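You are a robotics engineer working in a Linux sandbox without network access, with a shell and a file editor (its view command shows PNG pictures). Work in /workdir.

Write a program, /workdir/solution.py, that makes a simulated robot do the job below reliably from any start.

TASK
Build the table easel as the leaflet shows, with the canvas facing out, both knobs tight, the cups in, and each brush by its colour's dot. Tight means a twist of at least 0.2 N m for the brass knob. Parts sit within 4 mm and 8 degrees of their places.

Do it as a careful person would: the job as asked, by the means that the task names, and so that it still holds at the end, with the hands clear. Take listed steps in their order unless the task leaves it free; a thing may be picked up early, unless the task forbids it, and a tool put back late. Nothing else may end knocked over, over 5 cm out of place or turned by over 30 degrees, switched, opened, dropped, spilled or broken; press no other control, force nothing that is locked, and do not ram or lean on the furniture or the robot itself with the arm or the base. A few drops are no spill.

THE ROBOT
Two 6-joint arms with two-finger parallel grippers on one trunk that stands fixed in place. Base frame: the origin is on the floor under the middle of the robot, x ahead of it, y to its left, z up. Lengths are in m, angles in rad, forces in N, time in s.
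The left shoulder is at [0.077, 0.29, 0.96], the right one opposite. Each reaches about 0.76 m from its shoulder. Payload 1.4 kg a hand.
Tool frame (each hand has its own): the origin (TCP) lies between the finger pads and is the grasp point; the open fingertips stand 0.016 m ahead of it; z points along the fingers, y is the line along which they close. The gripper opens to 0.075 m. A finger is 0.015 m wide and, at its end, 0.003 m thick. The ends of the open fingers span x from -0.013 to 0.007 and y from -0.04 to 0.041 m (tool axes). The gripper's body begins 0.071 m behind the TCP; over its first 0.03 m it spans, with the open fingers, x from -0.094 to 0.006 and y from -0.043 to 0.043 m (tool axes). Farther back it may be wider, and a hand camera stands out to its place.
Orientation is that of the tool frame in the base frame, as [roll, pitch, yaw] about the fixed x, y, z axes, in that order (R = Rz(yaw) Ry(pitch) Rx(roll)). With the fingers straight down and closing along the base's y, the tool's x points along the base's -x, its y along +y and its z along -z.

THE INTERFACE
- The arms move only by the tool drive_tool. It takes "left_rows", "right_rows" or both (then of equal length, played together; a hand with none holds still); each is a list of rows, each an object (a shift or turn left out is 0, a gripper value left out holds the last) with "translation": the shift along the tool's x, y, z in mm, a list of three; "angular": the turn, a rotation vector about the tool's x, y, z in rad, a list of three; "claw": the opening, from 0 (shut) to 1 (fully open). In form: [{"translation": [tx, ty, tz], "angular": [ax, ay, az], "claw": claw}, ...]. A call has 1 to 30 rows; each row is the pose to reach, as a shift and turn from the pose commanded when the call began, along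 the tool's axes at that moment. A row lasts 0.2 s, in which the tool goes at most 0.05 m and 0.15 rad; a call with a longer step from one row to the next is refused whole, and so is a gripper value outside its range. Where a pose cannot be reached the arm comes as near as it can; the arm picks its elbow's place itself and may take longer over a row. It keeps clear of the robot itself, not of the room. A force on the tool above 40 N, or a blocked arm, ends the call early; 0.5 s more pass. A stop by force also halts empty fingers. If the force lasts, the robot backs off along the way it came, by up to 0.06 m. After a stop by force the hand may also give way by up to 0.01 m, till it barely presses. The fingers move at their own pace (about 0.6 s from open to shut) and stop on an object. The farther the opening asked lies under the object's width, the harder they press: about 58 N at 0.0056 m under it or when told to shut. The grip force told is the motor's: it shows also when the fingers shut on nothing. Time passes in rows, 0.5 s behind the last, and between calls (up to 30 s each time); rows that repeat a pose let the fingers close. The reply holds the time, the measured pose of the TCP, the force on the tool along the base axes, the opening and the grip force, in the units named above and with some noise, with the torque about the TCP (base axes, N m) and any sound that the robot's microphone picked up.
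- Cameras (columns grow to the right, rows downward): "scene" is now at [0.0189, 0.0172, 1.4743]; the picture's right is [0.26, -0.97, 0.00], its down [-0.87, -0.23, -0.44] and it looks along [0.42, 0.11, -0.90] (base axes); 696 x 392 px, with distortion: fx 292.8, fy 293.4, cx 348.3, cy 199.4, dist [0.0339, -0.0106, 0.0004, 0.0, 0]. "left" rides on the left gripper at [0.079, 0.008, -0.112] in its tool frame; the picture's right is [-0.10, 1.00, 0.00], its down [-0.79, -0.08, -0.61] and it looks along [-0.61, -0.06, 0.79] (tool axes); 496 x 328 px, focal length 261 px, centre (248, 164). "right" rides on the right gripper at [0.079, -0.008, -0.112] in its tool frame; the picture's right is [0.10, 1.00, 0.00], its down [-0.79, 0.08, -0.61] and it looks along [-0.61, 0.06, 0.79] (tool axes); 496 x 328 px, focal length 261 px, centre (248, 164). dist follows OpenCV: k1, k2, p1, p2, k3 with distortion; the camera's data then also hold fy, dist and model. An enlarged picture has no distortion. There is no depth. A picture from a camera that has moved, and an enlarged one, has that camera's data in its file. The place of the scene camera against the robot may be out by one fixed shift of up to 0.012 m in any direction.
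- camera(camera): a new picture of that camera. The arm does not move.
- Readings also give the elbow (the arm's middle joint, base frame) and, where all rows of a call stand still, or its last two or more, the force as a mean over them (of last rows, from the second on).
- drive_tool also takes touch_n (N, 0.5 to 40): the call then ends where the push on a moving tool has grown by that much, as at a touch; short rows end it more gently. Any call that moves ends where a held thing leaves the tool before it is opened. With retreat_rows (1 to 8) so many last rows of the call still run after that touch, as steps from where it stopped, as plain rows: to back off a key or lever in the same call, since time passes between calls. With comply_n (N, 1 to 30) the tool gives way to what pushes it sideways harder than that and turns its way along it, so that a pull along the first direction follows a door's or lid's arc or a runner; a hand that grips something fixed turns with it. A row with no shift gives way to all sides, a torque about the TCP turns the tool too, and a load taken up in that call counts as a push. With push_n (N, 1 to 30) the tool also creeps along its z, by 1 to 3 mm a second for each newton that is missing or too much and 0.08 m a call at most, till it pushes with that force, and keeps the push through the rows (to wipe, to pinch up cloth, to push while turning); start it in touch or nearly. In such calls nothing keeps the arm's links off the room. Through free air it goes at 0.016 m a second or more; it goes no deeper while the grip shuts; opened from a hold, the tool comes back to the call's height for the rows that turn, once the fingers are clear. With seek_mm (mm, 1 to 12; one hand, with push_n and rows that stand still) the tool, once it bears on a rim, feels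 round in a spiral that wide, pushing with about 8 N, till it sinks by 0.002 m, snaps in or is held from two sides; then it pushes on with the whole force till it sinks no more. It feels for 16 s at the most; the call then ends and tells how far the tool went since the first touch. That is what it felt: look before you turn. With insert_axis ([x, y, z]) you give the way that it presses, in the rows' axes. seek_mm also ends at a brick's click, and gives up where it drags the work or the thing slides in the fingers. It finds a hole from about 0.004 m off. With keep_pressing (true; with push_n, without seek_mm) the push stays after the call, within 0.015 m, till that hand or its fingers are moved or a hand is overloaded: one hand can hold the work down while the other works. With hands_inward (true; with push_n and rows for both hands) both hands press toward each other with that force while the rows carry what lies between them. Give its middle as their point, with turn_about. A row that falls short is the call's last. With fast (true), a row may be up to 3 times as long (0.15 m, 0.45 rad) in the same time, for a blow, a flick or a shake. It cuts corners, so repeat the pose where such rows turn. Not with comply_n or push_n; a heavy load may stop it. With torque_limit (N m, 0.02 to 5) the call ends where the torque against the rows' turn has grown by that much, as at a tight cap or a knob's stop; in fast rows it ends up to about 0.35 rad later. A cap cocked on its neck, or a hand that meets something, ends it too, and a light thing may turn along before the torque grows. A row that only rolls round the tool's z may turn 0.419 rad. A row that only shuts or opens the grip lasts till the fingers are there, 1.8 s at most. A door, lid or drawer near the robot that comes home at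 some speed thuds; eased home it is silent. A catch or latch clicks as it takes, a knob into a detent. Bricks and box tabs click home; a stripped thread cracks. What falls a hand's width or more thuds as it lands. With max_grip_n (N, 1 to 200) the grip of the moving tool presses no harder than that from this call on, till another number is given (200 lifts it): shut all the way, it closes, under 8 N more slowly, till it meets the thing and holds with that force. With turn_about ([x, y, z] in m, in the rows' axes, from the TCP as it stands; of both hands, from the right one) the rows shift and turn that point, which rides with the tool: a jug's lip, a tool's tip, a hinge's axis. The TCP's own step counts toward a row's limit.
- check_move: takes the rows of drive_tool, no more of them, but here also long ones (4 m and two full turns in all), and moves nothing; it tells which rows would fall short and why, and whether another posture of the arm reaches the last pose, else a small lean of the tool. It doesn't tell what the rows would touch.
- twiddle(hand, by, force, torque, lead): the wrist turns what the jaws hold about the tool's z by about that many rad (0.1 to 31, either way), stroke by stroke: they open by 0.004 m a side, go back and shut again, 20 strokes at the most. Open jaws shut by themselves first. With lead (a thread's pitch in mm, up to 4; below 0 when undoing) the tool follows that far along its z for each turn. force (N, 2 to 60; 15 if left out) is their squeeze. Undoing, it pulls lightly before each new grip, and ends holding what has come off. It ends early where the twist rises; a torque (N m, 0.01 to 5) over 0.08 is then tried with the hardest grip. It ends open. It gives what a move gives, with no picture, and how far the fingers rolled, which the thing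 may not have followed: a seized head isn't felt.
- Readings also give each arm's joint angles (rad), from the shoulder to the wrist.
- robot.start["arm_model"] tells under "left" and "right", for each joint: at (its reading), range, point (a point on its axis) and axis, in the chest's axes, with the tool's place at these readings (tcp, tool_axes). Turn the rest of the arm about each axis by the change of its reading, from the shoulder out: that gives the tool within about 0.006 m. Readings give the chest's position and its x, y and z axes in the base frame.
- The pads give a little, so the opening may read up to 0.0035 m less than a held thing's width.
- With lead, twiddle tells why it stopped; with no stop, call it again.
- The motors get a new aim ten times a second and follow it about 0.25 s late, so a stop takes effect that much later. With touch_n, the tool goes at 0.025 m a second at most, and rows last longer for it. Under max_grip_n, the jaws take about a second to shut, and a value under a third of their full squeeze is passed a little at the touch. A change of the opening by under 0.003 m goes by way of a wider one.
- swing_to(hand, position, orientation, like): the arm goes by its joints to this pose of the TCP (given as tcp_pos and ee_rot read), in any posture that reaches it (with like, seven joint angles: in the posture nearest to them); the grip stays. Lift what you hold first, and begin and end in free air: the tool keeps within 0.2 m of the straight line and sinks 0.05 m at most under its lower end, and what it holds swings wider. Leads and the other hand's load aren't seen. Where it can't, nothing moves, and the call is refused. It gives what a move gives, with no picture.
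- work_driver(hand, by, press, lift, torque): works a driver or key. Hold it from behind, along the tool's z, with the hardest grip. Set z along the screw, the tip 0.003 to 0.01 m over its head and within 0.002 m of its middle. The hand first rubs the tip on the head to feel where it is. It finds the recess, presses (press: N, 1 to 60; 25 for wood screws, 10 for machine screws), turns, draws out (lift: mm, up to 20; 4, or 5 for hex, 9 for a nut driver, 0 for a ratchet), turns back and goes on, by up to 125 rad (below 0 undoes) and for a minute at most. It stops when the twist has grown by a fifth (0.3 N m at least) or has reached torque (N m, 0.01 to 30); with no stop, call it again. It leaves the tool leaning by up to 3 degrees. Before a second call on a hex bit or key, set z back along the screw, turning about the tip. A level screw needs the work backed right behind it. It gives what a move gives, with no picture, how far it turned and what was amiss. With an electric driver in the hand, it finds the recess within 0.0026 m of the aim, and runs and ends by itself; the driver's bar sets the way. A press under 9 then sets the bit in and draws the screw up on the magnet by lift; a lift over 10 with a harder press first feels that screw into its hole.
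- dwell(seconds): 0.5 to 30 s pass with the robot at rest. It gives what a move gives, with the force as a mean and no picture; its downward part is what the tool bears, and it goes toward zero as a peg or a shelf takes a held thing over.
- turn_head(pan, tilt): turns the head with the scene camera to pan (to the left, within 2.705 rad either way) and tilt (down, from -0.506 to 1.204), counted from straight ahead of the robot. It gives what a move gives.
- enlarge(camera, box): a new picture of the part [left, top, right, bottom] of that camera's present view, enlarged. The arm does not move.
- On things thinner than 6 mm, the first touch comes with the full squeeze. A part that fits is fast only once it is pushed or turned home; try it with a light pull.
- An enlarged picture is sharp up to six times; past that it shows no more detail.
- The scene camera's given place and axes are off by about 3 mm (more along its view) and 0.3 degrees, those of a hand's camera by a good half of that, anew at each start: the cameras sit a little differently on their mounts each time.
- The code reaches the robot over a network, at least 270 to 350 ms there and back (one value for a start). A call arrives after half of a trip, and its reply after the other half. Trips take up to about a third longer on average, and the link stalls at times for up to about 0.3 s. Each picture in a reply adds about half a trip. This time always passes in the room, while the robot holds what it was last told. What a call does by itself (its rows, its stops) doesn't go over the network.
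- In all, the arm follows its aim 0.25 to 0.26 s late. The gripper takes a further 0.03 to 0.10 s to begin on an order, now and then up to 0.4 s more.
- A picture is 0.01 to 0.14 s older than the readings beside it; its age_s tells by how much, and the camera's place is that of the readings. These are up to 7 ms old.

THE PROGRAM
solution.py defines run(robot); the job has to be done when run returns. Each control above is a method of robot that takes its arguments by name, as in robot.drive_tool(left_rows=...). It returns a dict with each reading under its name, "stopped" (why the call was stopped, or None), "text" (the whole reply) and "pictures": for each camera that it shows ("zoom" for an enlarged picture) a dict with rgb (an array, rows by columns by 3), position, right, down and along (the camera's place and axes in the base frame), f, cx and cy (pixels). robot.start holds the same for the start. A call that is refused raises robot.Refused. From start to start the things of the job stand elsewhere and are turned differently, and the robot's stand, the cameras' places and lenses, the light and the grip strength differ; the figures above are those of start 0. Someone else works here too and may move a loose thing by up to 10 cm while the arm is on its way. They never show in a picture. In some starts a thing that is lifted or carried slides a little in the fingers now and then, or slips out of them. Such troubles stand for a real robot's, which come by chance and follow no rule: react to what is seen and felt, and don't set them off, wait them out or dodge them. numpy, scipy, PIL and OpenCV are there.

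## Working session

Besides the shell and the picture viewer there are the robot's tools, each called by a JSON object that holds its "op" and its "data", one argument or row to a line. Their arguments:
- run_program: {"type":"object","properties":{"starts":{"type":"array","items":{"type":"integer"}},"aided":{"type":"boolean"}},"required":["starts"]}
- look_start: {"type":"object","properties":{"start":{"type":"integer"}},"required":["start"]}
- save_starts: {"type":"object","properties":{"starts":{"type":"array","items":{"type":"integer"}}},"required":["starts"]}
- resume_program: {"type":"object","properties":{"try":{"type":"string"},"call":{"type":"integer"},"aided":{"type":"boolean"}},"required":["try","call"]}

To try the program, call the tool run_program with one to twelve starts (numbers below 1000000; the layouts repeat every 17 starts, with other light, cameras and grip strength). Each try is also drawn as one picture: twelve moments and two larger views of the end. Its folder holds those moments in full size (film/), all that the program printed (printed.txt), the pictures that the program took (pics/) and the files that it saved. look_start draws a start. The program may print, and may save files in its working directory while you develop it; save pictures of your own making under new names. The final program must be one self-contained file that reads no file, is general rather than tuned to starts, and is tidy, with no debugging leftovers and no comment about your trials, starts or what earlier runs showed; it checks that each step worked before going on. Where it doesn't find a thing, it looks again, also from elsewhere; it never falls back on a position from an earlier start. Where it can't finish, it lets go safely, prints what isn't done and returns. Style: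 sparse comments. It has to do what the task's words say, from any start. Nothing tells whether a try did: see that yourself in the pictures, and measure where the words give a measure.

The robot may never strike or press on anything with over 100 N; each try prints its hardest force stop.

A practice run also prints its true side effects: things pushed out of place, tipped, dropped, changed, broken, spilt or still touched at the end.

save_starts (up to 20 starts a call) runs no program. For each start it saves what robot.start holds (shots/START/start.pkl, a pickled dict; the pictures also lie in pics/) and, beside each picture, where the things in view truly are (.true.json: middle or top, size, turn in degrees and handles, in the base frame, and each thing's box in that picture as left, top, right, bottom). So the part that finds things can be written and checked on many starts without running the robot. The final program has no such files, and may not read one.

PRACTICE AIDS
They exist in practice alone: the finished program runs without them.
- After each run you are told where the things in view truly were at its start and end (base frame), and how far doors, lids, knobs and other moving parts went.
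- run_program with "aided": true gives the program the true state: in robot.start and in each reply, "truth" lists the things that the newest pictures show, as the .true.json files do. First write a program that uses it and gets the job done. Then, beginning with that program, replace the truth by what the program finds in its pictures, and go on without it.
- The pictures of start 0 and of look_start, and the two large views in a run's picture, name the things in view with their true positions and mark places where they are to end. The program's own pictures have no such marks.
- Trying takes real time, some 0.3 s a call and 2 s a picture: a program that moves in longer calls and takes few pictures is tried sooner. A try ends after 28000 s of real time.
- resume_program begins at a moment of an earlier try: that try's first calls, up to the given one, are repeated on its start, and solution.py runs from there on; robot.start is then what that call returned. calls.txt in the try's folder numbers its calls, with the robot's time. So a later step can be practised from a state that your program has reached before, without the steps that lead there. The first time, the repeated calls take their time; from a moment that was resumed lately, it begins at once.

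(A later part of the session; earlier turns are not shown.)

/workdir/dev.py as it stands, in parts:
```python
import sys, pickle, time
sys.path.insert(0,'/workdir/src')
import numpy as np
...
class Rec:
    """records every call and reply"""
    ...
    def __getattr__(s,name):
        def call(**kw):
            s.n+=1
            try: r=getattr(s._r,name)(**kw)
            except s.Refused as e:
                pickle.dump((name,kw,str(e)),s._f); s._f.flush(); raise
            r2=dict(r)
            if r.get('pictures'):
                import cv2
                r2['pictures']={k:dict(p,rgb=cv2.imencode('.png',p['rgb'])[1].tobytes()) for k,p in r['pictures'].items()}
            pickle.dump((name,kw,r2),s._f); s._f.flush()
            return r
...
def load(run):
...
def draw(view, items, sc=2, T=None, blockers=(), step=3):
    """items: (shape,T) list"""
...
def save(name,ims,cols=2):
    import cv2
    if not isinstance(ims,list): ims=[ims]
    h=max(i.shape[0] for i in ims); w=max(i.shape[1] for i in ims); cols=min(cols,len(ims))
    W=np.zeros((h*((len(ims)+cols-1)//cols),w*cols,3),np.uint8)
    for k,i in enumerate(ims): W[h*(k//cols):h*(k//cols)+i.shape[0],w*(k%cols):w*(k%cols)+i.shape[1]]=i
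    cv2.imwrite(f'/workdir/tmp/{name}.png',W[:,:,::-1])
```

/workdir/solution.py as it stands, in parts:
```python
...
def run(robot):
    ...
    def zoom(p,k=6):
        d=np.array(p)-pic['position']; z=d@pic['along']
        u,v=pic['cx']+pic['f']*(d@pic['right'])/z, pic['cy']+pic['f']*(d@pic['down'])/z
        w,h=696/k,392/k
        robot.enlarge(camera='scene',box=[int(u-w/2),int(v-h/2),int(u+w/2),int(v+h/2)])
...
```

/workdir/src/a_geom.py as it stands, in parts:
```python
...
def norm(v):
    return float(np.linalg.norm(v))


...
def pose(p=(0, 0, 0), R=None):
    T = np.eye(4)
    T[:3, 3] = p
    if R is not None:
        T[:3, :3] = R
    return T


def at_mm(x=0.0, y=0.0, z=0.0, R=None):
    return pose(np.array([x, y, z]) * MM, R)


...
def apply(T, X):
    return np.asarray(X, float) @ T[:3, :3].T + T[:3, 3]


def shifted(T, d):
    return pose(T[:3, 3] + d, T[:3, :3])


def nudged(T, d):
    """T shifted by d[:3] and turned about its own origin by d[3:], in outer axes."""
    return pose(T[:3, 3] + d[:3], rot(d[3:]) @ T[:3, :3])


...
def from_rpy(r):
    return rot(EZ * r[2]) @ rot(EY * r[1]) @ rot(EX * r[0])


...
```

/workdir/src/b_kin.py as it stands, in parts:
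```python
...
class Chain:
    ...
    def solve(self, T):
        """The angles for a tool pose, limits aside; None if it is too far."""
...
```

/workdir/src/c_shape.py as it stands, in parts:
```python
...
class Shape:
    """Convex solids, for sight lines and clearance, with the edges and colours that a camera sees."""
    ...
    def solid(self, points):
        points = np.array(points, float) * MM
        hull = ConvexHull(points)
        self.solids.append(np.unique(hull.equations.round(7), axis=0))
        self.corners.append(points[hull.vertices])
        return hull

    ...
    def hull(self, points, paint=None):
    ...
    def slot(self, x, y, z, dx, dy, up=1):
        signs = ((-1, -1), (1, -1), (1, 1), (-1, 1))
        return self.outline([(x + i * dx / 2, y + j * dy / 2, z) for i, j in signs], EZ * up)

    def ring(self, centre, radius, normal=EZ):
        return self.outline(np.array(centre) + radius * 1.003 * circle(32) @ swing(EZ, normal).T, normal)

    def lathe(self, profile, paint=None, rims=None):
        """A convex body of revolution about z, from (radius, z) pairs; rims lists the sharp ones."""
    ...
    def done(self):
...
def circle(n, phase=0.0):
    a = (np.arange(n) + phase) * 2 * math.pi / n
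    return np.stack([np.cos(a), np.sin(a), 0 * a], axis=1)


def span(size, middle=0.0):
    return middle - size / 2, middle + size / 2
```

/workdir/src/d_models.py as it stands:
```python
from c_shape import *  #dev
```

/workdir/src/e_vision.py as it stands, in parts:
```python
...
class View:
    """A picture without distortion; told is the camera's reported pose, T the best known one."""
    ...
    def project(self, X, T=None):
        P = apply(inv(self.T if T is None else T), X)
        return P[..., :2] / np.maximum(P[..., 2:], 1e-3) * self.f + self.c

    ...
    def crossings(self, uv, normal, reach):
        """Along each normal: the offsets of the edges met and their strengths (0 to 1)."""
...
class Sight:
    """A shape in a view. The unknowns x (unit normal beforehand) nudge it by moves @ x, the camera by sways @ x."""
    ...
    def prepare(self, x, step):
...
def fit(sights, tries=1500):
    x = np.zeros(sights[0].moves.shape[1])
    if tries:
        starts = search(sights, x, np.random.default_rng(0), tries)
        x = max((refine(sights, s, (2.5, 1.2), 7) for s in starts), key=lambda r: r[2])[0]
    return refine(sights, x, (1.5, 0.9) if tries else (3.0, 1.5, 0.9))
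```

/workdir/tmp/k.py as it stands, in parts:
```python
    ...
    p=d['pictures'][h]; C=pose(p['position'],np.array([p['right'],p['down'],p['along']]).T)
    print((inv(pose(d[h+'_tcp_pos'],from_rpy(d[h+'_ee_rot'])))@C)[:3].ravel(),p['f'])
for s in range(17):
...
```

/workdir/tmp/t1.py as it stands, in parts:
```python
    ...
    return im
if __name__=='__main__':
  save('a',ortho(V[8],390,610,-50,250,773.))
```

```bash
cd /workdir; cat runs/005*/log.txt; cat > tmp/t3.py <<'EOF'
import sys; sys.path.insert(0,'/workdir')
from dev import *
from e_vision import *
C=load(5); V={}
for i,(n,k,r) in enumerate(C):
    if n in('camera','enlarge'):
        v=V[i]=View(list(r['pictures'].values())[0],k['camera']); v.r=last
        if v.camera=='scene': v.T=shifted(v.T,[-0.0005,0.0046,0.0096])
    elif isinstance(r,dict) and 'left_tcp_pos' in r: last=r
def H(v,h): return pose(v.r[h+'_tcp_pos'],from_rpy(v.r[h+'_ee_rot']))
def plane(v,T,a,b,c,cval,ar,br,k=3):
    A=np.arange(*ar,1/k); B=np.arange(*br,1/k); X=np.zeros((len(A),len(B),3)); X[...,a]=A[:,None]; X[...,b]=B[None]; X[...,c]=cval
    im=cv2.remap(v.rgb,v.project(apply(T,X*MM)).astype(np.float32),None,cv2.INTER_CUBIC); im=(255*(im/255)**0.6).astype(np.uint8)
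    for xx in range(*ar,10):
        r=int((xx-ar[0])*k); im[r,::4]=(0,0,255); cv2.putText(im,str(xx),(0,r),0,0.35,(255,0,0))
    for yy in range(*br,10):
        r=int((yy-br[0])*k); im[::4,r]=(0,0,255)
        if yy%20==0: cv2.putText(im,str(yy),(r-10,10),0,0.35,(255,0,0))
    return im
if __name__=='__main__':
    for i,v in V.items(): print(i,v.camera,int(v.f),apply(inv(H(v,'right')),v.T[:3,3]).round(2) if v.camera=='scene' else '',v.r['right_gripper_width'],end=' | ')
EOF
python3 tmp/t3.py
```

```text
Traceback (most recent call last):
  File "/workdir/tmp/t3.py", line 7, in <module>
    v=V[i]=View(list(r['pictures'].values())[0],k['camera']); v.r=last
                     ~^^^^^^^^^^^^
TypeError: string indices must be integers, not 'str'
```

```bash
cd /workdir && sed -i 's|        w,h=696/k,392/k|        w,h=696/k,392/k; u=np.clip(u,w/2,696-w/2); v=np.clip(v,h/2,392-h/2)|' solution.py
```

```text
(no output)
```

{"op": "run_program", "data": {
  "starts": [0],
  "aided": true
}}

```text
start 0: the program ran to its end; ended at 123 s after 90 calls; force stops 0; side effects: none; picture: runs/006_start0/film.png
truly, at the start (base frame, m): easel upright middle [0.59, -0.09, 0.863], turned -90.0 degrees; ledge peg middle [0.394, -0.12, 0.756], turned -90.0 degrees; easel upright middle [0.52, -0.09, 0.863], turned -90.0 degrees; ledge peg middle [0.394, -0.18, 0.756], turned -90.0 degrees; bottom brace middle [0.49, 0.29, 0.765], turned 0.0 degrees; canvas ledge middle [0.49, 0.354, 0.771], turned 0.0 degrees; canvas clamp middle [0.49, 0.437, 0.761], turned -180.0 degrees; top rail middle [0.49, 0.49, 0.764], turned 0.0 degrees; painted canvas middle [0.6, -0.225, 0.799], turned -90.0 degrees; dipping cup middle [0.47, -0.09, 0.769], turned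 51.0 degrees; dipping cup middle [0.45, -0.177, 0.769], turned -90.0 degrees; red stencil brush middle [0.525, -0.245, 0.802], turned -90.0 degrees; yellow stencil brush middle [0.525, -0.155, 0.802], turned -90.0 degrees; green stencil brush middle [0.525, -0.29, 0.802], turned -90.0 degrees; blue stencil brush middle [0.525, -0.2, 0.802], turned -90.0 degrees; brass knob middle [0.352, -0.216, 0.756], turned 163.0 degrees
truly, at the end (base frame, m): easel upright middle [0.59, -0.09, 0.863], turned -90.0 degrees; ledge peg middle [0.394, -0.12, 0.756], turned -90.0 degrees; easel upright middle [0.52, -0.09, 0.863], turned -90.0 degrees; ledge peg middle [0.394, -0.18, 0.756], turned -90.0 degrees; bottom brace middle [0.49, 0.29, 0.765], turned 0.0 degrees; canvas ledge middle [0.49, 0.354, 0.771], turned 0.0 degrees; canvas clamp middle [0.49, 0.437, 0.761], turned -180.0 degrees; top rail middle [0.49, 0.49, 0.764], turned 0.0 degrees; painted canvas middle [0.6, -0.225, 0.799], turned -90.0 degrees; dipping cup middle [0.47, -0.09, 0.769], turned 51.0 degrees; dipping cup middle [0.45, -0.177, 0.769], turned -90.0 degrees; red stencil brush middle [0.525, -0.245, 0.802], turned -90.0 degrees; yellow stencil brush middle [0.525, -0.155, 0.802], turned -90.0 degrees; green stencil brush middle [0.525, -0.29, 0.802], turned -90.0 degrees; blue stencil brush middle [0.525, -0.2, 0.802], turned -90.0 degrees; brass knob middle [0.352, -0.216, 0.756], turned 163.0 degrees
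```

```bash
cd /workdir; cat runs/006*/log.txt; sed -i 's/load(5)/load(6)/' tmp/t3.py; python3 tmp/t3.py
```

```text
claw 50.3 [0.3004, -0.4005, 1.0985] [-3.14, 1.197, -3.142] [1.3, 1.0, -1.1] [0.93, 0.64, -0.95] [-0.04, -0.01, -0.03] 0.0748 0.0 None []
claw 53.7 [0.3004, -0.3999, 1.1] [-3.136, 1.199, -3.138] [0.4, 0.7, 0.0] [0.34, 0.16, -0.64] [-0.03, -0.02, 0.0] 0.0447 0.0 None []
claw 57.2 [0.3005, -0.3998, 1.1] [-3.136, 1.199, -3.136] [0.2, 0.2, 0.1] [-0.52, 0.07, 0.36] [-0.02, 0.01, -0.01] 0.0258 0.1 None []
claw 60.5 [0.3005, -0.3998, 1.1] [-3.136, 1.199, -3.136] [0.2, -0.4, -0.2] [-0.1, 0.13, -0.33] [-0.01, 0.02, 0.0] 0.0139 0.0 None []
claw 63.9 [0.3005, -0.3997, 1.1] [-3.136, 1.199, -3.136] [-0.6, 0.1, 0.0] [0.17, -0.04, 0.11] [0.01, -0.01, 0.01] 0.0 44.4 None []
touch 71.0 [0.3586, -0.3799, 0.7923] [3.14, -0.002, -3.14] [-0.3, -0.7, -1.1] None [0.02, -0.04, -0.02] 0.0 44.7 stopped in row 5 (right hand): the force on the tool changed by as much as was asked; the commanded pose now lies on the row's line, as far along as the tool got ['stopped in row 5 (right hand)']
press 72.5 [0.3598, -0.3798, 0.7922] [-3.141, 0.002, -3.14] [0.4, 0.2, -0.4] [-0.55, -0.48, 0.72] [0.05, 0.01, 0.02] 0.0 44.8 None []
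press 74.0 [0.3599, -0.3797, 0.7906] [-3.142, 0.005, -3.14] [-0.1, -0.1, 0.3] [-0.46, 0.14, 1.07] [0.03, -0.02, 0.03] 0.0 44.6 None []
press 75.5 [0.3603, -0.3798, 0.7889] [-3.141, 0.007, -3.14] [0.6, -0.5, 1.1] [-0.07, 0.21, 1.44] [0.0, 0.07, 0.0] 0.0 44.5 None []
press 76.9 [0.36, -0.38, 0.7876] [3.142, 0.005, -3.14] [0.9, -0.7, 1.2] [-0.02, -0.13, 1.14] [0.01, 0.05, 0.03] 0.0 44.5 None []
press 78.4 [0.3602, -0.3801, 0.7854] [3.142, 0.005, -3.14] [0.5, -0.8, 1.0] [0.32, -0.14, 1.12] [0.0, 0.04, 0.01] 0.0 44.0 None []
dwell 82.2 [0.3601, -0.38, 0.7854] [3.142, 0.005, -3.14] [-0.5, -0.4, 0.2] [0.21, -0.03, 0.55] [0.04, 0.01, -0.01] 0.0 44.9 None []
back 83.7 [0.3598, -0.38, 0.7855] [3.142, 0.003, -3.14] [0.0, 0.0, 0.3] [-0.03, 0.17, -0.6] [-0.01, 0.0, 0.01] 0.0 43.9 None []
back 85.1 [0.3591, -0.3798, 0.786] [3.14, 0.0, -3.14] [-0.9, 0.4, -1.1] [-0.45, 0.42, -1.05] [0.0, -0.01, 0.04] 0.0 44.6 None []
back 86.6 [0.3591, -0.3796, 0.7871] [3.14, -0.003, -3.14] [0.3, 0.0, -0.7] [0.05, -0.36, -1.35] [0.01, -0.03, 0.01] 0.0 44.4 None []
back 88.1 [0.3586, -0.3796, 0.7892] [3.14, -0.003, -3.14] [-0.7, 0.7, -1.0] [0.06, -0.25, -1.89] [0.02, -0.05, 0.02] 0.0 44.6 None []
back 89.5 [0.3587, -0.3792, 0.791] [3.14, -0.001, -3.14] [0.3, -0.4, -0.8] [0.61, -0.35, -1.59] [0.03, -0.03, 0.01] 0.0 44.6 None []
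back 91.0 [0.3592, -0.3797, 0.7929] [3.14, -0.003, -3.14] [-0.5, 0.6, -1.5] [-0.38, -0.06, -0.45] [0.04, -0.02, -0.01] 0.0 45.1 None []
back 92.5 [0.3588, -0.3802, 0.7952] [3.14, -0.003, 3.141] [-0.4, -0.4, -1.1] [0.39, 0.36, -1.49] [0.0, -0.06, 0.01] 0.0 44.1 None []
back 93.9 [0.3584, -0.3801, 0.7968] [3.14, -0.003, 3.141] [0.9, -0.3, -0.8] [0.54, -0.05, -1.05] [0.03, -0.03, -0.06] 0.0 44.1 None []
back 95.3 [0.3592, -0.3802, 0.7983] [3.14, -0.003, 3.141] [-0.5, 0.5, -1.0] [-0.2, 0.06, -1.3] [-0.02, -0.01, -0.02] 0.0 45.0 None []
push 99.3 [0.3612, -0.3806, 0.7552] [-3.141, 0.005, -3.14] [0.8, 0.7, 3.5] [-0.35, 0.09, 2.81] [0.05, 0.01, 0.03] 0.0 44.3 None []
still 100.7 [0.3612, -0.3806, 0.7552] [-3.141, 0.005, -3.14] [0.7, 1.2, 2.5] [-0.04, -0.42, 3.19] [0.01, -0.03, -0.01] 0.0 44.6 None []
up 102.2 [0.3581, -0.38, 0.7579] [3.14, -0.005, -3.141] [0.0, -0.6, -0.5] [0.85, 0.26, -2.2] [0.02, -0.02, 0.0] 0.0 44.0 None []
seek 120.2 [0.3615, -0.3809, 0.7551] [-3.138, 0.01, 3.134] [2.6, -0.2, 11.5] [-0.14, 0.62, 10.48] [0.01, 0.03, 0.04] 0.0 44.4 None ['the right tool went since the first touch']
still 121.6 [0.3613, -0.3813, 0.755] [-3.138, 0.009, 3.134] [1.3, -0.5, 11.9] [1.01, -0.13, 11.8] [0.05, 0.1, 0.03] 0.0 44.7 None []
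up 123.2 [0.3614, -0.3807, 0.7554] [-3.136, 0.014, 3.138] [1.7, 0.1, 5.1] [3.96, -0.91, 4.3] [0.1, 0.05, -0.01] 0.0 44.6 None []
4 scene 292 [ 0.22  0.47 -0.52] 0.0751 | 9 scene 730 [-0.4   0.32  0.  ] 0.0751 | 12 scene 730 [-0.05  0.51  0.  ] 0.0751 | 13 scene 383 [-0.05  0.51  0.  ] 0.0751 | 15 scene 730 [-0.05  0.51  0.01] 0.0 | 16 scene 1731 [-0.05  0.51  0.01] 0.0 | 20 scene 734 [-0.52 -0.03  0.  ] 0.0748 | 21 scene 382 [-0.52 -0.03  0.  ] 0.0748 | 23 scene 734 [-0.51 -0.03  0.  ] 0.0 | 24 scene 1731 [-0.51 -0.03  0.  ] 0.0 | 28 scene 730 [-0.35 -0.38  0.  ] 0.0748 | 31 scene 730 [0.33 0.39 0.  ] 0.0748 | 34 scene 729 [0.46 0.23 0.  ] 0.0748 | 37 scene 730 [-0.13 -0.5   0.  ] 0.0748 | 43 left 261  0.0748 | 44 left 522  0.0748 | 45 right 261  0.0748 | 46 right 522  0.0748 | 48 left 261  0.0447 | 49 left 522  0.0447 | 50 right 261  0.0447 | 51 right 522  0.0447 | 53 left 261  0.0258 | 54 left 522  0.0258 | 55 right 261  0.0258 | 56 right 522  0.0258 | 58 left 261  0.0139 | 59 left 522  0.0139 | 60 right 261  0.0139 | 61 right 522  0.0139 | 63 left 261  0.0 | 64 left 522  0.0 | 65 right 261  0.0 | 66 right 522  0.0 | 
```

```bash
cd /workdir/tmp && cat > t4.py <<'EOF'
from t3 import *
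ims=[plane(V[15],H(V[15],'right'),0,2,1,0,(-110,110),(-190,40),2.2),plane(V[20],H(V[20],'right'),1,2,0,-44,(-110,110),(-190,40),2.2),plane(V[23],H(V[23],'right'),1,2,0,-44,(-110,110),(-190,40),2.2)]
ims+=[plane(V[13],H(V[13],'right'),0,2,1,0,(-180,130),(-290,40),1.5),V[56].rgb,V[66].rgb]
ims+=[plane(V[16],H(V[16],'right'),0,2,1,0,(-40,20),(-40,30),7),plane(V[24],H(V[24],'right'),1,2,0,0,(-30,30),(-40,30),7),plane(V[45],H(V[45],'right'),0,2,1,-37.5,(-100,30),(-90,30),3.7)]
save('a',ims,3)
EOF
python3 t4.py
```

```text
(no output)
```

View /workdir/tmp/a.png

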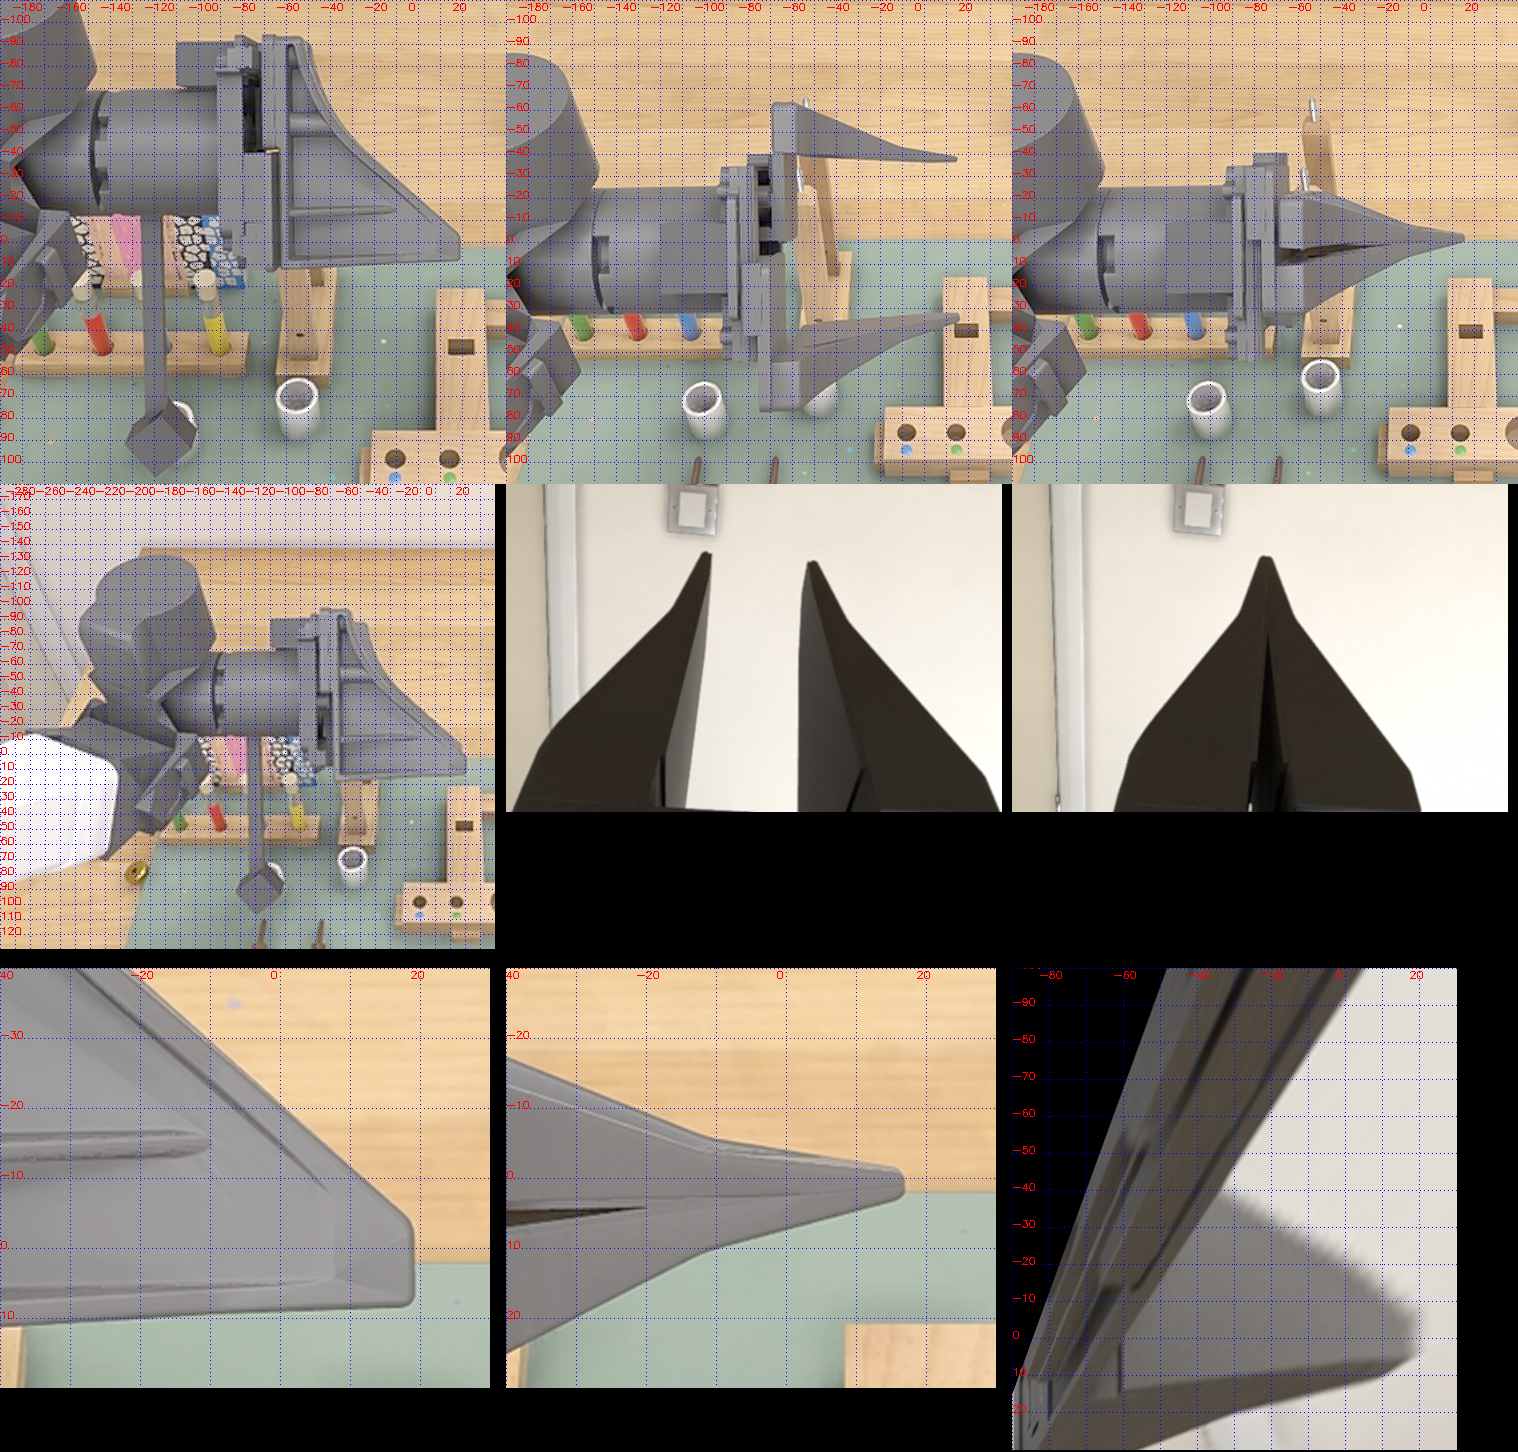

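```bash
cd /workdir
cat > tmp/pm.py <<'EOF'
import sys; sys.path.insert(0,'/workdir')
from dev import *
from e_vision import *
P0={}
def model(f):
    import inspect
    P0[f.__name__]=(f,{k:float(v.default) for k,v in inspect.signature(f).parameters.items()}); return f
@model
def base(x0=-115,x1=-71,w=135,h=28,lx=55,lw=19,c0=20,c1=45,ch=20,mx=14.6,my=20.6,hx=-93,cr=15.5,cy=30,br=7.4,b1=80,b2=118,dx=-108,dr=4.5):
    s=Shape().box((x0,x1),(-w,w),(0,h)).box((c0,c1),(-70+lw,70-lw),(0,ch))
    for k in (-1,1):
        s.box((x1,lx),span(2*lw,70*k),(0,h)).slot(0,70*k,h,mx,my).ring((hx,cy*k,h),cr)
        for y in (b1,b2): s.ring((hx,y*k,h),br).ring((dx,y*k,h+.3),dr)
    return s
@model
def mat(x0=-183,x1=118,y0=-420,y1=418,t=9): return Shape().box((x0,x1),(y0,y1),(-t,0))
@model
def racks(ux0=-18,ux1=88,uy0=-210,uy1=-170,uh=18,bx0=-10,bx1=20,by0=-410,by1=-235,bh=18,cx0=64,cx1=73,cy0=-360,cy1=-290,ch=12,fx0=-124,fx1=-116,fy0=55,fy1=85,fh=12,sx0=-110,sx1=-76,sy0=136,sy1=144):
    s=Shape().box((ux0,ux1),(uy0,uy1),(0,uh)).box((bx0,bx1),(by0,by1),(0,bh)).box((cx0,cx1),(cy0,cy1),(0,ch))
    for k in (-1,1): s.box((fx0,fx1),(fy0*k,fy1*k),(0,fh)).box((sx0,sx1),(sy0*k,sy1*k),(0,fh))
    return s
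def slots(s,z,a,b):
    for k in (-70,70): s.slot(0,k,z,a,b)
    return s
@model
def brace(w=16,l=95,h=12,a=15.6,b=21.6): return slots(Shape().box((-w,w),(-l,l),(0,h)),h,a,b)
@model
def ledge(x0=-28,x1=16,l=105,h=12,xl=-23,hl=24,a=15.6,b=21.6): return slots(Shape().box((x0,x1),(-l,l),(0,h)).box((x0,xl),(-l,l),(h,hl)),h,a,b)
@model
def clamp(x0=-30,x1=16,l=92,h=12,xl=-26,hl=-7,a=15.6,b=21.6): return slots(Shape().box((x0,x1),(-l,l),(0,h)).box((x0,xl),(-l,l),(hl,0)),h,a,b)
@model
def rail(w=14,l=90,h=10,r=8.3,r2=5.5):
    s=Shape().box((-w,w),(-l,l),(0,h))
    for k in (-70,70): s.ring((0,k,h),r).ring((0,k,h),r2)
    return s
@model
def upright(a=7,b=10,z1=194,z2=204,a2=4,b2=6,r=3,z3=222,z4=228,hz=48,hr=3.2):
    pts=[(i*x,j*y,z) for x,y,z in ((a,b,0),(a,b,z1),(a2,b2,z2)) for i in(-1,1) for j in (-1,1)]
    return Shape().hull(pts).lathe([(r,z2),(r,z3),(0.7,z4)],rims=()).ring((-a,0,hz),hr,-EX)
@model
def peg(a=7,z1=-2,z0=-24,r=2.9,z2=20,z3=24,r3=1.5):
    pts=[p for z in (z0,z1) for p in circle(8,0.5)*a/math.cos(math.pi/8)+EZ*z]
    return Shape().hull(pts).lathe([(r,z1),(r,z2),(r3,z3)],rims=())
@model
def cup(r=15,h=40,ri=12,r0=14,z0=2): return Shape().lathe([(r0,0),(r,z0),(r,h)]).ring((0,0,h),ri)
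@model
def knob(r=13,z0=4,h=14,ri=3.2): return Shape().lathe([(r,z0),(r,h)]).lathe([(8,0),(8,z0)]).ring((0,0,h),ri)
@model
def brush(r=7,z1=68,r1=7.4,z2=88,r2=8,h=106): return Shape().lathe([(r,0),(r,z1)],rims=()).lathe([(r1,z1),(r1,z2)],rims=(0,)).lathe([(r2,z2),(r2,h)])
@model
def canvas(t=6,w=80,h=100): return Shape().box((-t,t),(-w,w),(0,h))
def Rz(d): return rot(EZ*math.radians(d))
K=at_mm(520,100,749)
items=[('base',K),('mat',K),('racks',K),('brace',at_mm(490,290,759,Rz(90))),('ledge',at_mm(490,360,759,Rz(90))),('clamp',at_mm(490,430,759,Rz(-90))),('rail',at_mm(490,490,759,Rz(90))),
 ('upright',at_mm(520,-90,749)),('upright',at_mm(590,-90,749)),('peg',at_mm(394,-120,756,rot(EY*math.pi/2))),('peg',at_mm(394,-180,756,rot(EY*math.pi/2))),('cup',at_mm(450,-177,749)),('cup',at_mm(470,-90,749)),('knob',at_mm(352,-216,749)),('canvas',at_mm(600,-225,749))]+[('brush',at_mm(525,y,749)) for y in (-155,-200,-245,-290)]
def finger(side,x0=6,xb=-6,zt=16,t0=2,z1=-12,t1=7.5,z2=-57,t2=28,x2=6,i2=3):
    s=Shape()
    lv=[(zt,x0,xb,0,t0),(z1,x0+(x2-x0)*.38,-31,0,t1),(z2,x2,-72,i2,t2)]
    for a,b in zip(lv,lv[1:]): s.hull([(x,side*y,z) for z,xa,xb_,ya,yb in (a,b) for x in (xa,xb_) for y in (ya,yb)])
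    s.solid(list(itertools.product((-94,6),(side*2,side*31),(-71,-57))))
    return s.done()
F={k:finger(k) for k in (-1,1)}
palm=Shape().box((-94,6),(-45,45),(-90,-58)).done()
def hand_block(H,w,g=0.002): return [(F[k],H@pose([0,k*w/2,0]),g) for k in (-1,1)]+[(palm,H,g)]
def views(run):
    V={}; n0=0
    for i,(n,k,r) in enumerate(load(run)):
        if n in('camera','enlarge'):
            v=V[i]=View(list(r['pictures'].values())[0],k['camera']); v.r=last; v.stop=n0
        elif isinstance(r,dict) and 'left_tcp_pos' in r: last=r; n0=i
    return V
def Hread(v,h): return pose(v.r[h+'_tcp_pos'],from_rpy(v.r[h+'_ee_rot']))
EOF
cat > tmp/ba.py <<'EOF'
from pm import *
V=views(4)
P={k:dict(v[1]) for k,v in P0.items()}
S={k:P0[k][0](**P[k]).done() for k in P}
groups={}
for i,v in V.items():
    if v.camera!='scene': groups.setdefault(v.stop,[]).append(v)
    elif i<12 and i>6: groups.setdefault(0,[]).append(v); v.T=shifted(v.T,[-0.0005,0.0046,0.0096])
Ts=[T for _,T in items]
def sights(v,A,B=None):
    hb=[] if v.camera=='scene' else hand_block(v.T@inv(v.told)@Hread(v,v.camera),0.075,0.003)
    return [Sight(v,S[n],Ts[j],sways=A,moves=None if B is None else B[j],thing=j,blockers=hb+[(S[m],Ts[l],0.0003) for l,(m,_) in enumerate(items) if l!=j and m!='mat']) for j,(n,_) in enumerate(items)]
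for g,vs in groups.items():
    if g==0: continue
    A=np.diag([.004]*3+[.03]*3); t=time.time()
    x,cov,sc=fit(sights(vs[0],A),3000); T=nudged(vs[0].T,A@x)
    for v in vs: v.T=T
    print(g,vs[0].camera,(A@x*1000).round(1),round(sc,2),round(time.time()-t,2),end=' | ')
names=[(k,p) for k in P for p in P[k]]
for it,width in enumerate((4,4,3,3,2,2,1.5,1,1,1)):
    n=len(names)+6*len(items)+6*len(groups)
    dE={}
    for k,p in names:
        q=dict(P[k]); q[p]+=0.01; e2=P0[k][0](**q).done().edges; e=S[k].edges
        e2=np.vstack([e2[:,:6],e2[:,[3,4,5,0,1,2]]])
        j=np.linalg.norm(e[:,None,:6]-e2[None],axis=2).argmin(1); dE[k,p]=(e2[j]-e[:,:6])/0.01
    Hs=np.zeros((n,n)); b=np.zeros(n); scs=[]
    for gi,(g,vs) in enumerate(groups.items()):
        for v in vs:
            A=np.hstack([np.eye(6),np.zeros((6,6))]); B=np.hstack([np.zeros((6,6)),np.eye(6)])
            for s in sights(v,A,[B]*len(items)):
                s.prepare(np.zeros(12),3)
                if not len(s.uv): continue
                o,st=v.crossings(s.uv,s.normal,int(2.5*width+2)); like=st*np.exp(-.5*(o/width)**2); sh=like/(like.sum(1,keepdims=True)+.15)
                k=items[s.thing][0]; J=np.zeros((len(s.uv),n)); T=Ts[s.thing]
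                J[:,n-6*len(groups)+6*gi:][:,:6]=s.J[:,:6]; J[:,len(names)+6*s.thing:][:,:6]=s.J[:,6:]
                e=S[k].edges[s.index]; u=(np.linalg.norm(apply(inv(T),s.X)-e[:,:3],axis=1)/np.linalg.norm(e[:,3:6]-e[:,:3],axis=1))[:,None]
                for p in P[k]:
                    d=dE[k,p][s.index]; J[:,names.index((k,p))]=(((d[:,:3]*(1-u)+d[:,3:]*u)@T[:3,:3].T)*s.J[:,6:9]).sum(1)
                Hs+=(J.T*sh.sum(1))@J; b+=J.T@(sh*o).sum(1); scs+=list(like.max(1))
    pr=[1/3**2]*len(names)
    for k,_ in items:
        pr+=[1e14]*6 if k in('base','mat','racks') else [1e6,1e6,1e12,1e12 if k not in('brush','upright','canvas') else 1e4,1e12 if k not in('brush','upright','canvas') else 1e4,1e3]
    pr+=[1e4]*6*len(groups)
    Hs+=np.diag(pr); d=np.linalg.solve(Hs,b); sd=np.sqrt(np.diag(np.linalg.inv(Hs)))
    for (k,p),dd in zip(names,d): P[k][p]+=dd
    S={k:P0[k][0](**P[k]).done() for k in P}
    for j in range(len(items)): Ts[j]=nudged(Ts[j],d[len(names)+6*j:][:6])
    for gi,vs in enumerate(groups.values()):
        for v in vs: v.T=nudged(v.T,d[n-6*len(groups)+6*gi:][:6])
print(np.mean(scs))
for k in P: print(k,' '.join(f'{p}={P[k][p]:.2f}'+('?' if sd[names.index((k,p))]>0.15 else '') for p in P[k]))
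for (k,T),T2 in zip(items[3:],Ts[3:]): print(k,(gap(T2,T)*1000).round(1),end=';')
pickle.dump({g:(vs[0].camera,vs[0].T,vs[0].told,vs[0].r) for g,vs in groups.items()},open('ba.pkl','wb'))
its=[(S[k],T) for (k,_),T in zip(items,Ts)]
save('a',[draw(V[i],its,1.5) for i in (137,180,167,94)],2)
EOF
cd tmp; time python3 ba.py
```

```text
13 left [-11.   -5.9  -0.4   8.5 -71.7  -0.3] 0.69 0.24 | 19 left [-10.8  -6.8  -0.1  16.  -68.2  -0.9] 0.76 0.2 | 25 left [ -5.8  -5.6  11.3  19.  -52.3  -3. ] 0.71 0.16 | 31 left [ -0.9  -2.2   7.4   3.8 -24.3   6.3] 0.53 0.18 | 37 left [ -7.7  -8.9   3.9   8.1 -66.7   7.4] 0.69 0.16 | 43 left [-10.1  -6.    2.4   3.4 -65.5  16.2] 0.75 0.21 | 50 left [ -9.   -2.6   2.2  36.8 -52.2   2.8] 0.83 0.17 | 56 left [ -6.   -2.   -0.3  41.4 -42.6 -10.9] 0.73 0.17 | 62 left [ -2.1  -5.4   4.2  38.7 -30.5   9.3] 0.85 0.15 | 68 left [ -0.6  -5.    4.9  36.5 -30.1  17.1] 0.78 0.14 | 74 left [  0.3  -1.5  14.3  52.3 -14.  -12.1] 0.73 0.17 | 80 left [ -0.2  -8.   14.6  34.4 -27.2  -9.6] 0.65 0.14 | 86 left [-10.4  -2.5   5.3  34.8 -38.2  18.3] 0.8 0.16 | 92 left [ -9.4  -4.8   4.    0.8 -62.1   7.8] 0.72 0.23 | 98 left [-10.7  -3.4   6.3   2.6 -55.3  22.6] 0.71 0.2 | 104 left [ -8.2  -1.9   7.4  11.2 -53.5  14.9] 0.71 0.24 | 114 right [  0.5   3.2  -2.9 -18.4 -27.1 -20.9] 0.73 0.22 | 121 right [ -1.1  -0.4   0.   -3.8 -16.9 -17.6] 0.61 0.19 | 128 right [  1.3   2.5  -1.5  -3.5 -30.5 -27.4] 0.64 0.22 | 135 right [ -1.9   3.9   2.5 -19.3 -22.2 -15.8] 0.72 0.19 | 142 right [  1.4   2.8   0.1  -9.3 -22.8 -24.7] 0.75 0.21 | 149 right [  1.2   3.6   0.4   1.9 -26.2 -22.3] 0.77 0.21 | 156 right [  1.5   5.5  -0.6  -2.1 -26.4 -24.1] 0.81 0.16 | 163 right [ -1.8   2.6   3.  -20.9 -12.4 -17.6] 0.74 0.21 | 170 right [ -0.6   2.    2.9 -25.4  -4.6 -20.7] 0.74 0.22 |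 177 right [  1.1   2.8  -2.5 -20.8 -20.7 -21.5] 0.77 0.19 | 186 right [  0.9   2.7   0.4 -18.6 -16.2 -25.8] 0.77 0.17 | 195 right [ -0.7   5.2  -1.6  -7.  -22.5 -15.4] 0.77 0.17 | 202 right [  0.1   3.9  -7.  -11.7 -32.6 -21. ] 0.7 0.2 | 0.8232606
base x0=-114.77 x1=-70.53 w=135.13 h=27.72 lx=54.82 lw=19.05 c0=25.32 c1=50.26 ch=19.14 mx=13.81 my=20.01 hx=-92.70 cr=15.37 cy=30.02 br=7.21 b1=80.01 b2=118.00 dx=-107.35 dr=4.27
mat x0=-179.78 x1=118.65 y0=-419.33 y1=419.01 t=7.86
racks ux0=-19.61 ux1=89.87 uy0=-209.93 uy1=-169.95 uh=19.41 bx0=-9.86 bx1=20.36 by0=-409.59 by1=-234.87 bh=17.70 cx0=64.57 cx1=72.30 cy0=-359.87 cy1=-289.94 ch=14.31 fx0=-123.31 fx1=-115.75 fy0=55.20 fy1=84.88 fh=11.30 sx0=-109.56 sx1=-74.99 sy0=135.66 sy1=143.41
brace w=15.99 l=94.83 h=11.66 a=15.47 b=21.49
ledge x0=-27.83 x1=15.72 l=104.74 h=11.76 xl=-22.69 hl=23.30 a=15.52 b=21.50
clamp x0=-30.28 x1=15.90 l=91.94 h=11.80 xl=-24.86? hl=-3.35 a=15.37 b=21.43
rail w=13.85 l=89.82 h=9.76 r=8.58 r2=5.53
upright a=6.89 b=10.11 z1=195.24? z2=204.65 a2=3.17 b2=6.31 r=1.93 z3=221.42? z4=227.75? hz=50.12? hr=0.14?
peg a=6.98 z1=-3.95? z0=-22.81? r=2.80 z2=21.24? z3=23.85? r3=1.56
cup r=15.03 h=39.95 ri=11.67 r0=14.82? z0=-0.02
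knob r=12.92 z0=5.06 h=13.23 ri=3.05
brush r=6.71 z1=65.73 r1=7.17 z2=88.38 r2=7.60 h=105.92
canvas t=6.55 w=79.36 h=99.35
brace [ 0.  -0.   0.   0.   0.   0.3];ledge [-0.1 -0.1 -0.  -0.   0.  -0. ];clamp [-0.1 -0.1  0.   0.   0.   0.9];rail [-0.1 -0.1  0.   0.   0.   0.3];upright [ 0.   0.  -0.   0.4  3.6 -5.8];upright [-0.   0.   0.  -0.3  3.9  7.2];peg [ 0.   0.1  0.   0.   0.  -1.3];peg [ 0.   0.1  0.  -0.   0.  -2.1];cup [ 0.3  0.2  0.  -0.  -0.  10.8];cup [ 0.2  0.1 -0.  -0.   0.  42.8];knob [  0.2   0.1  -0.   -0.   -0.  -64.2];canvas [ 0.5  0.2  0.  -0.7 -5.8 -0.8];brush [ 0.1  0.3 -0.   3.3  2.1  6.7];brush [  0.1   0.2   0.    0.3   2.2 -85.5];brush [0.1 0.3 0.  1.2 2.6 8.7];brush [  0.1   0.1  -0.   -0.4   3.1 184.1];
real	0m37.036s
user	1m5.213s
sys	0m1.158s
```

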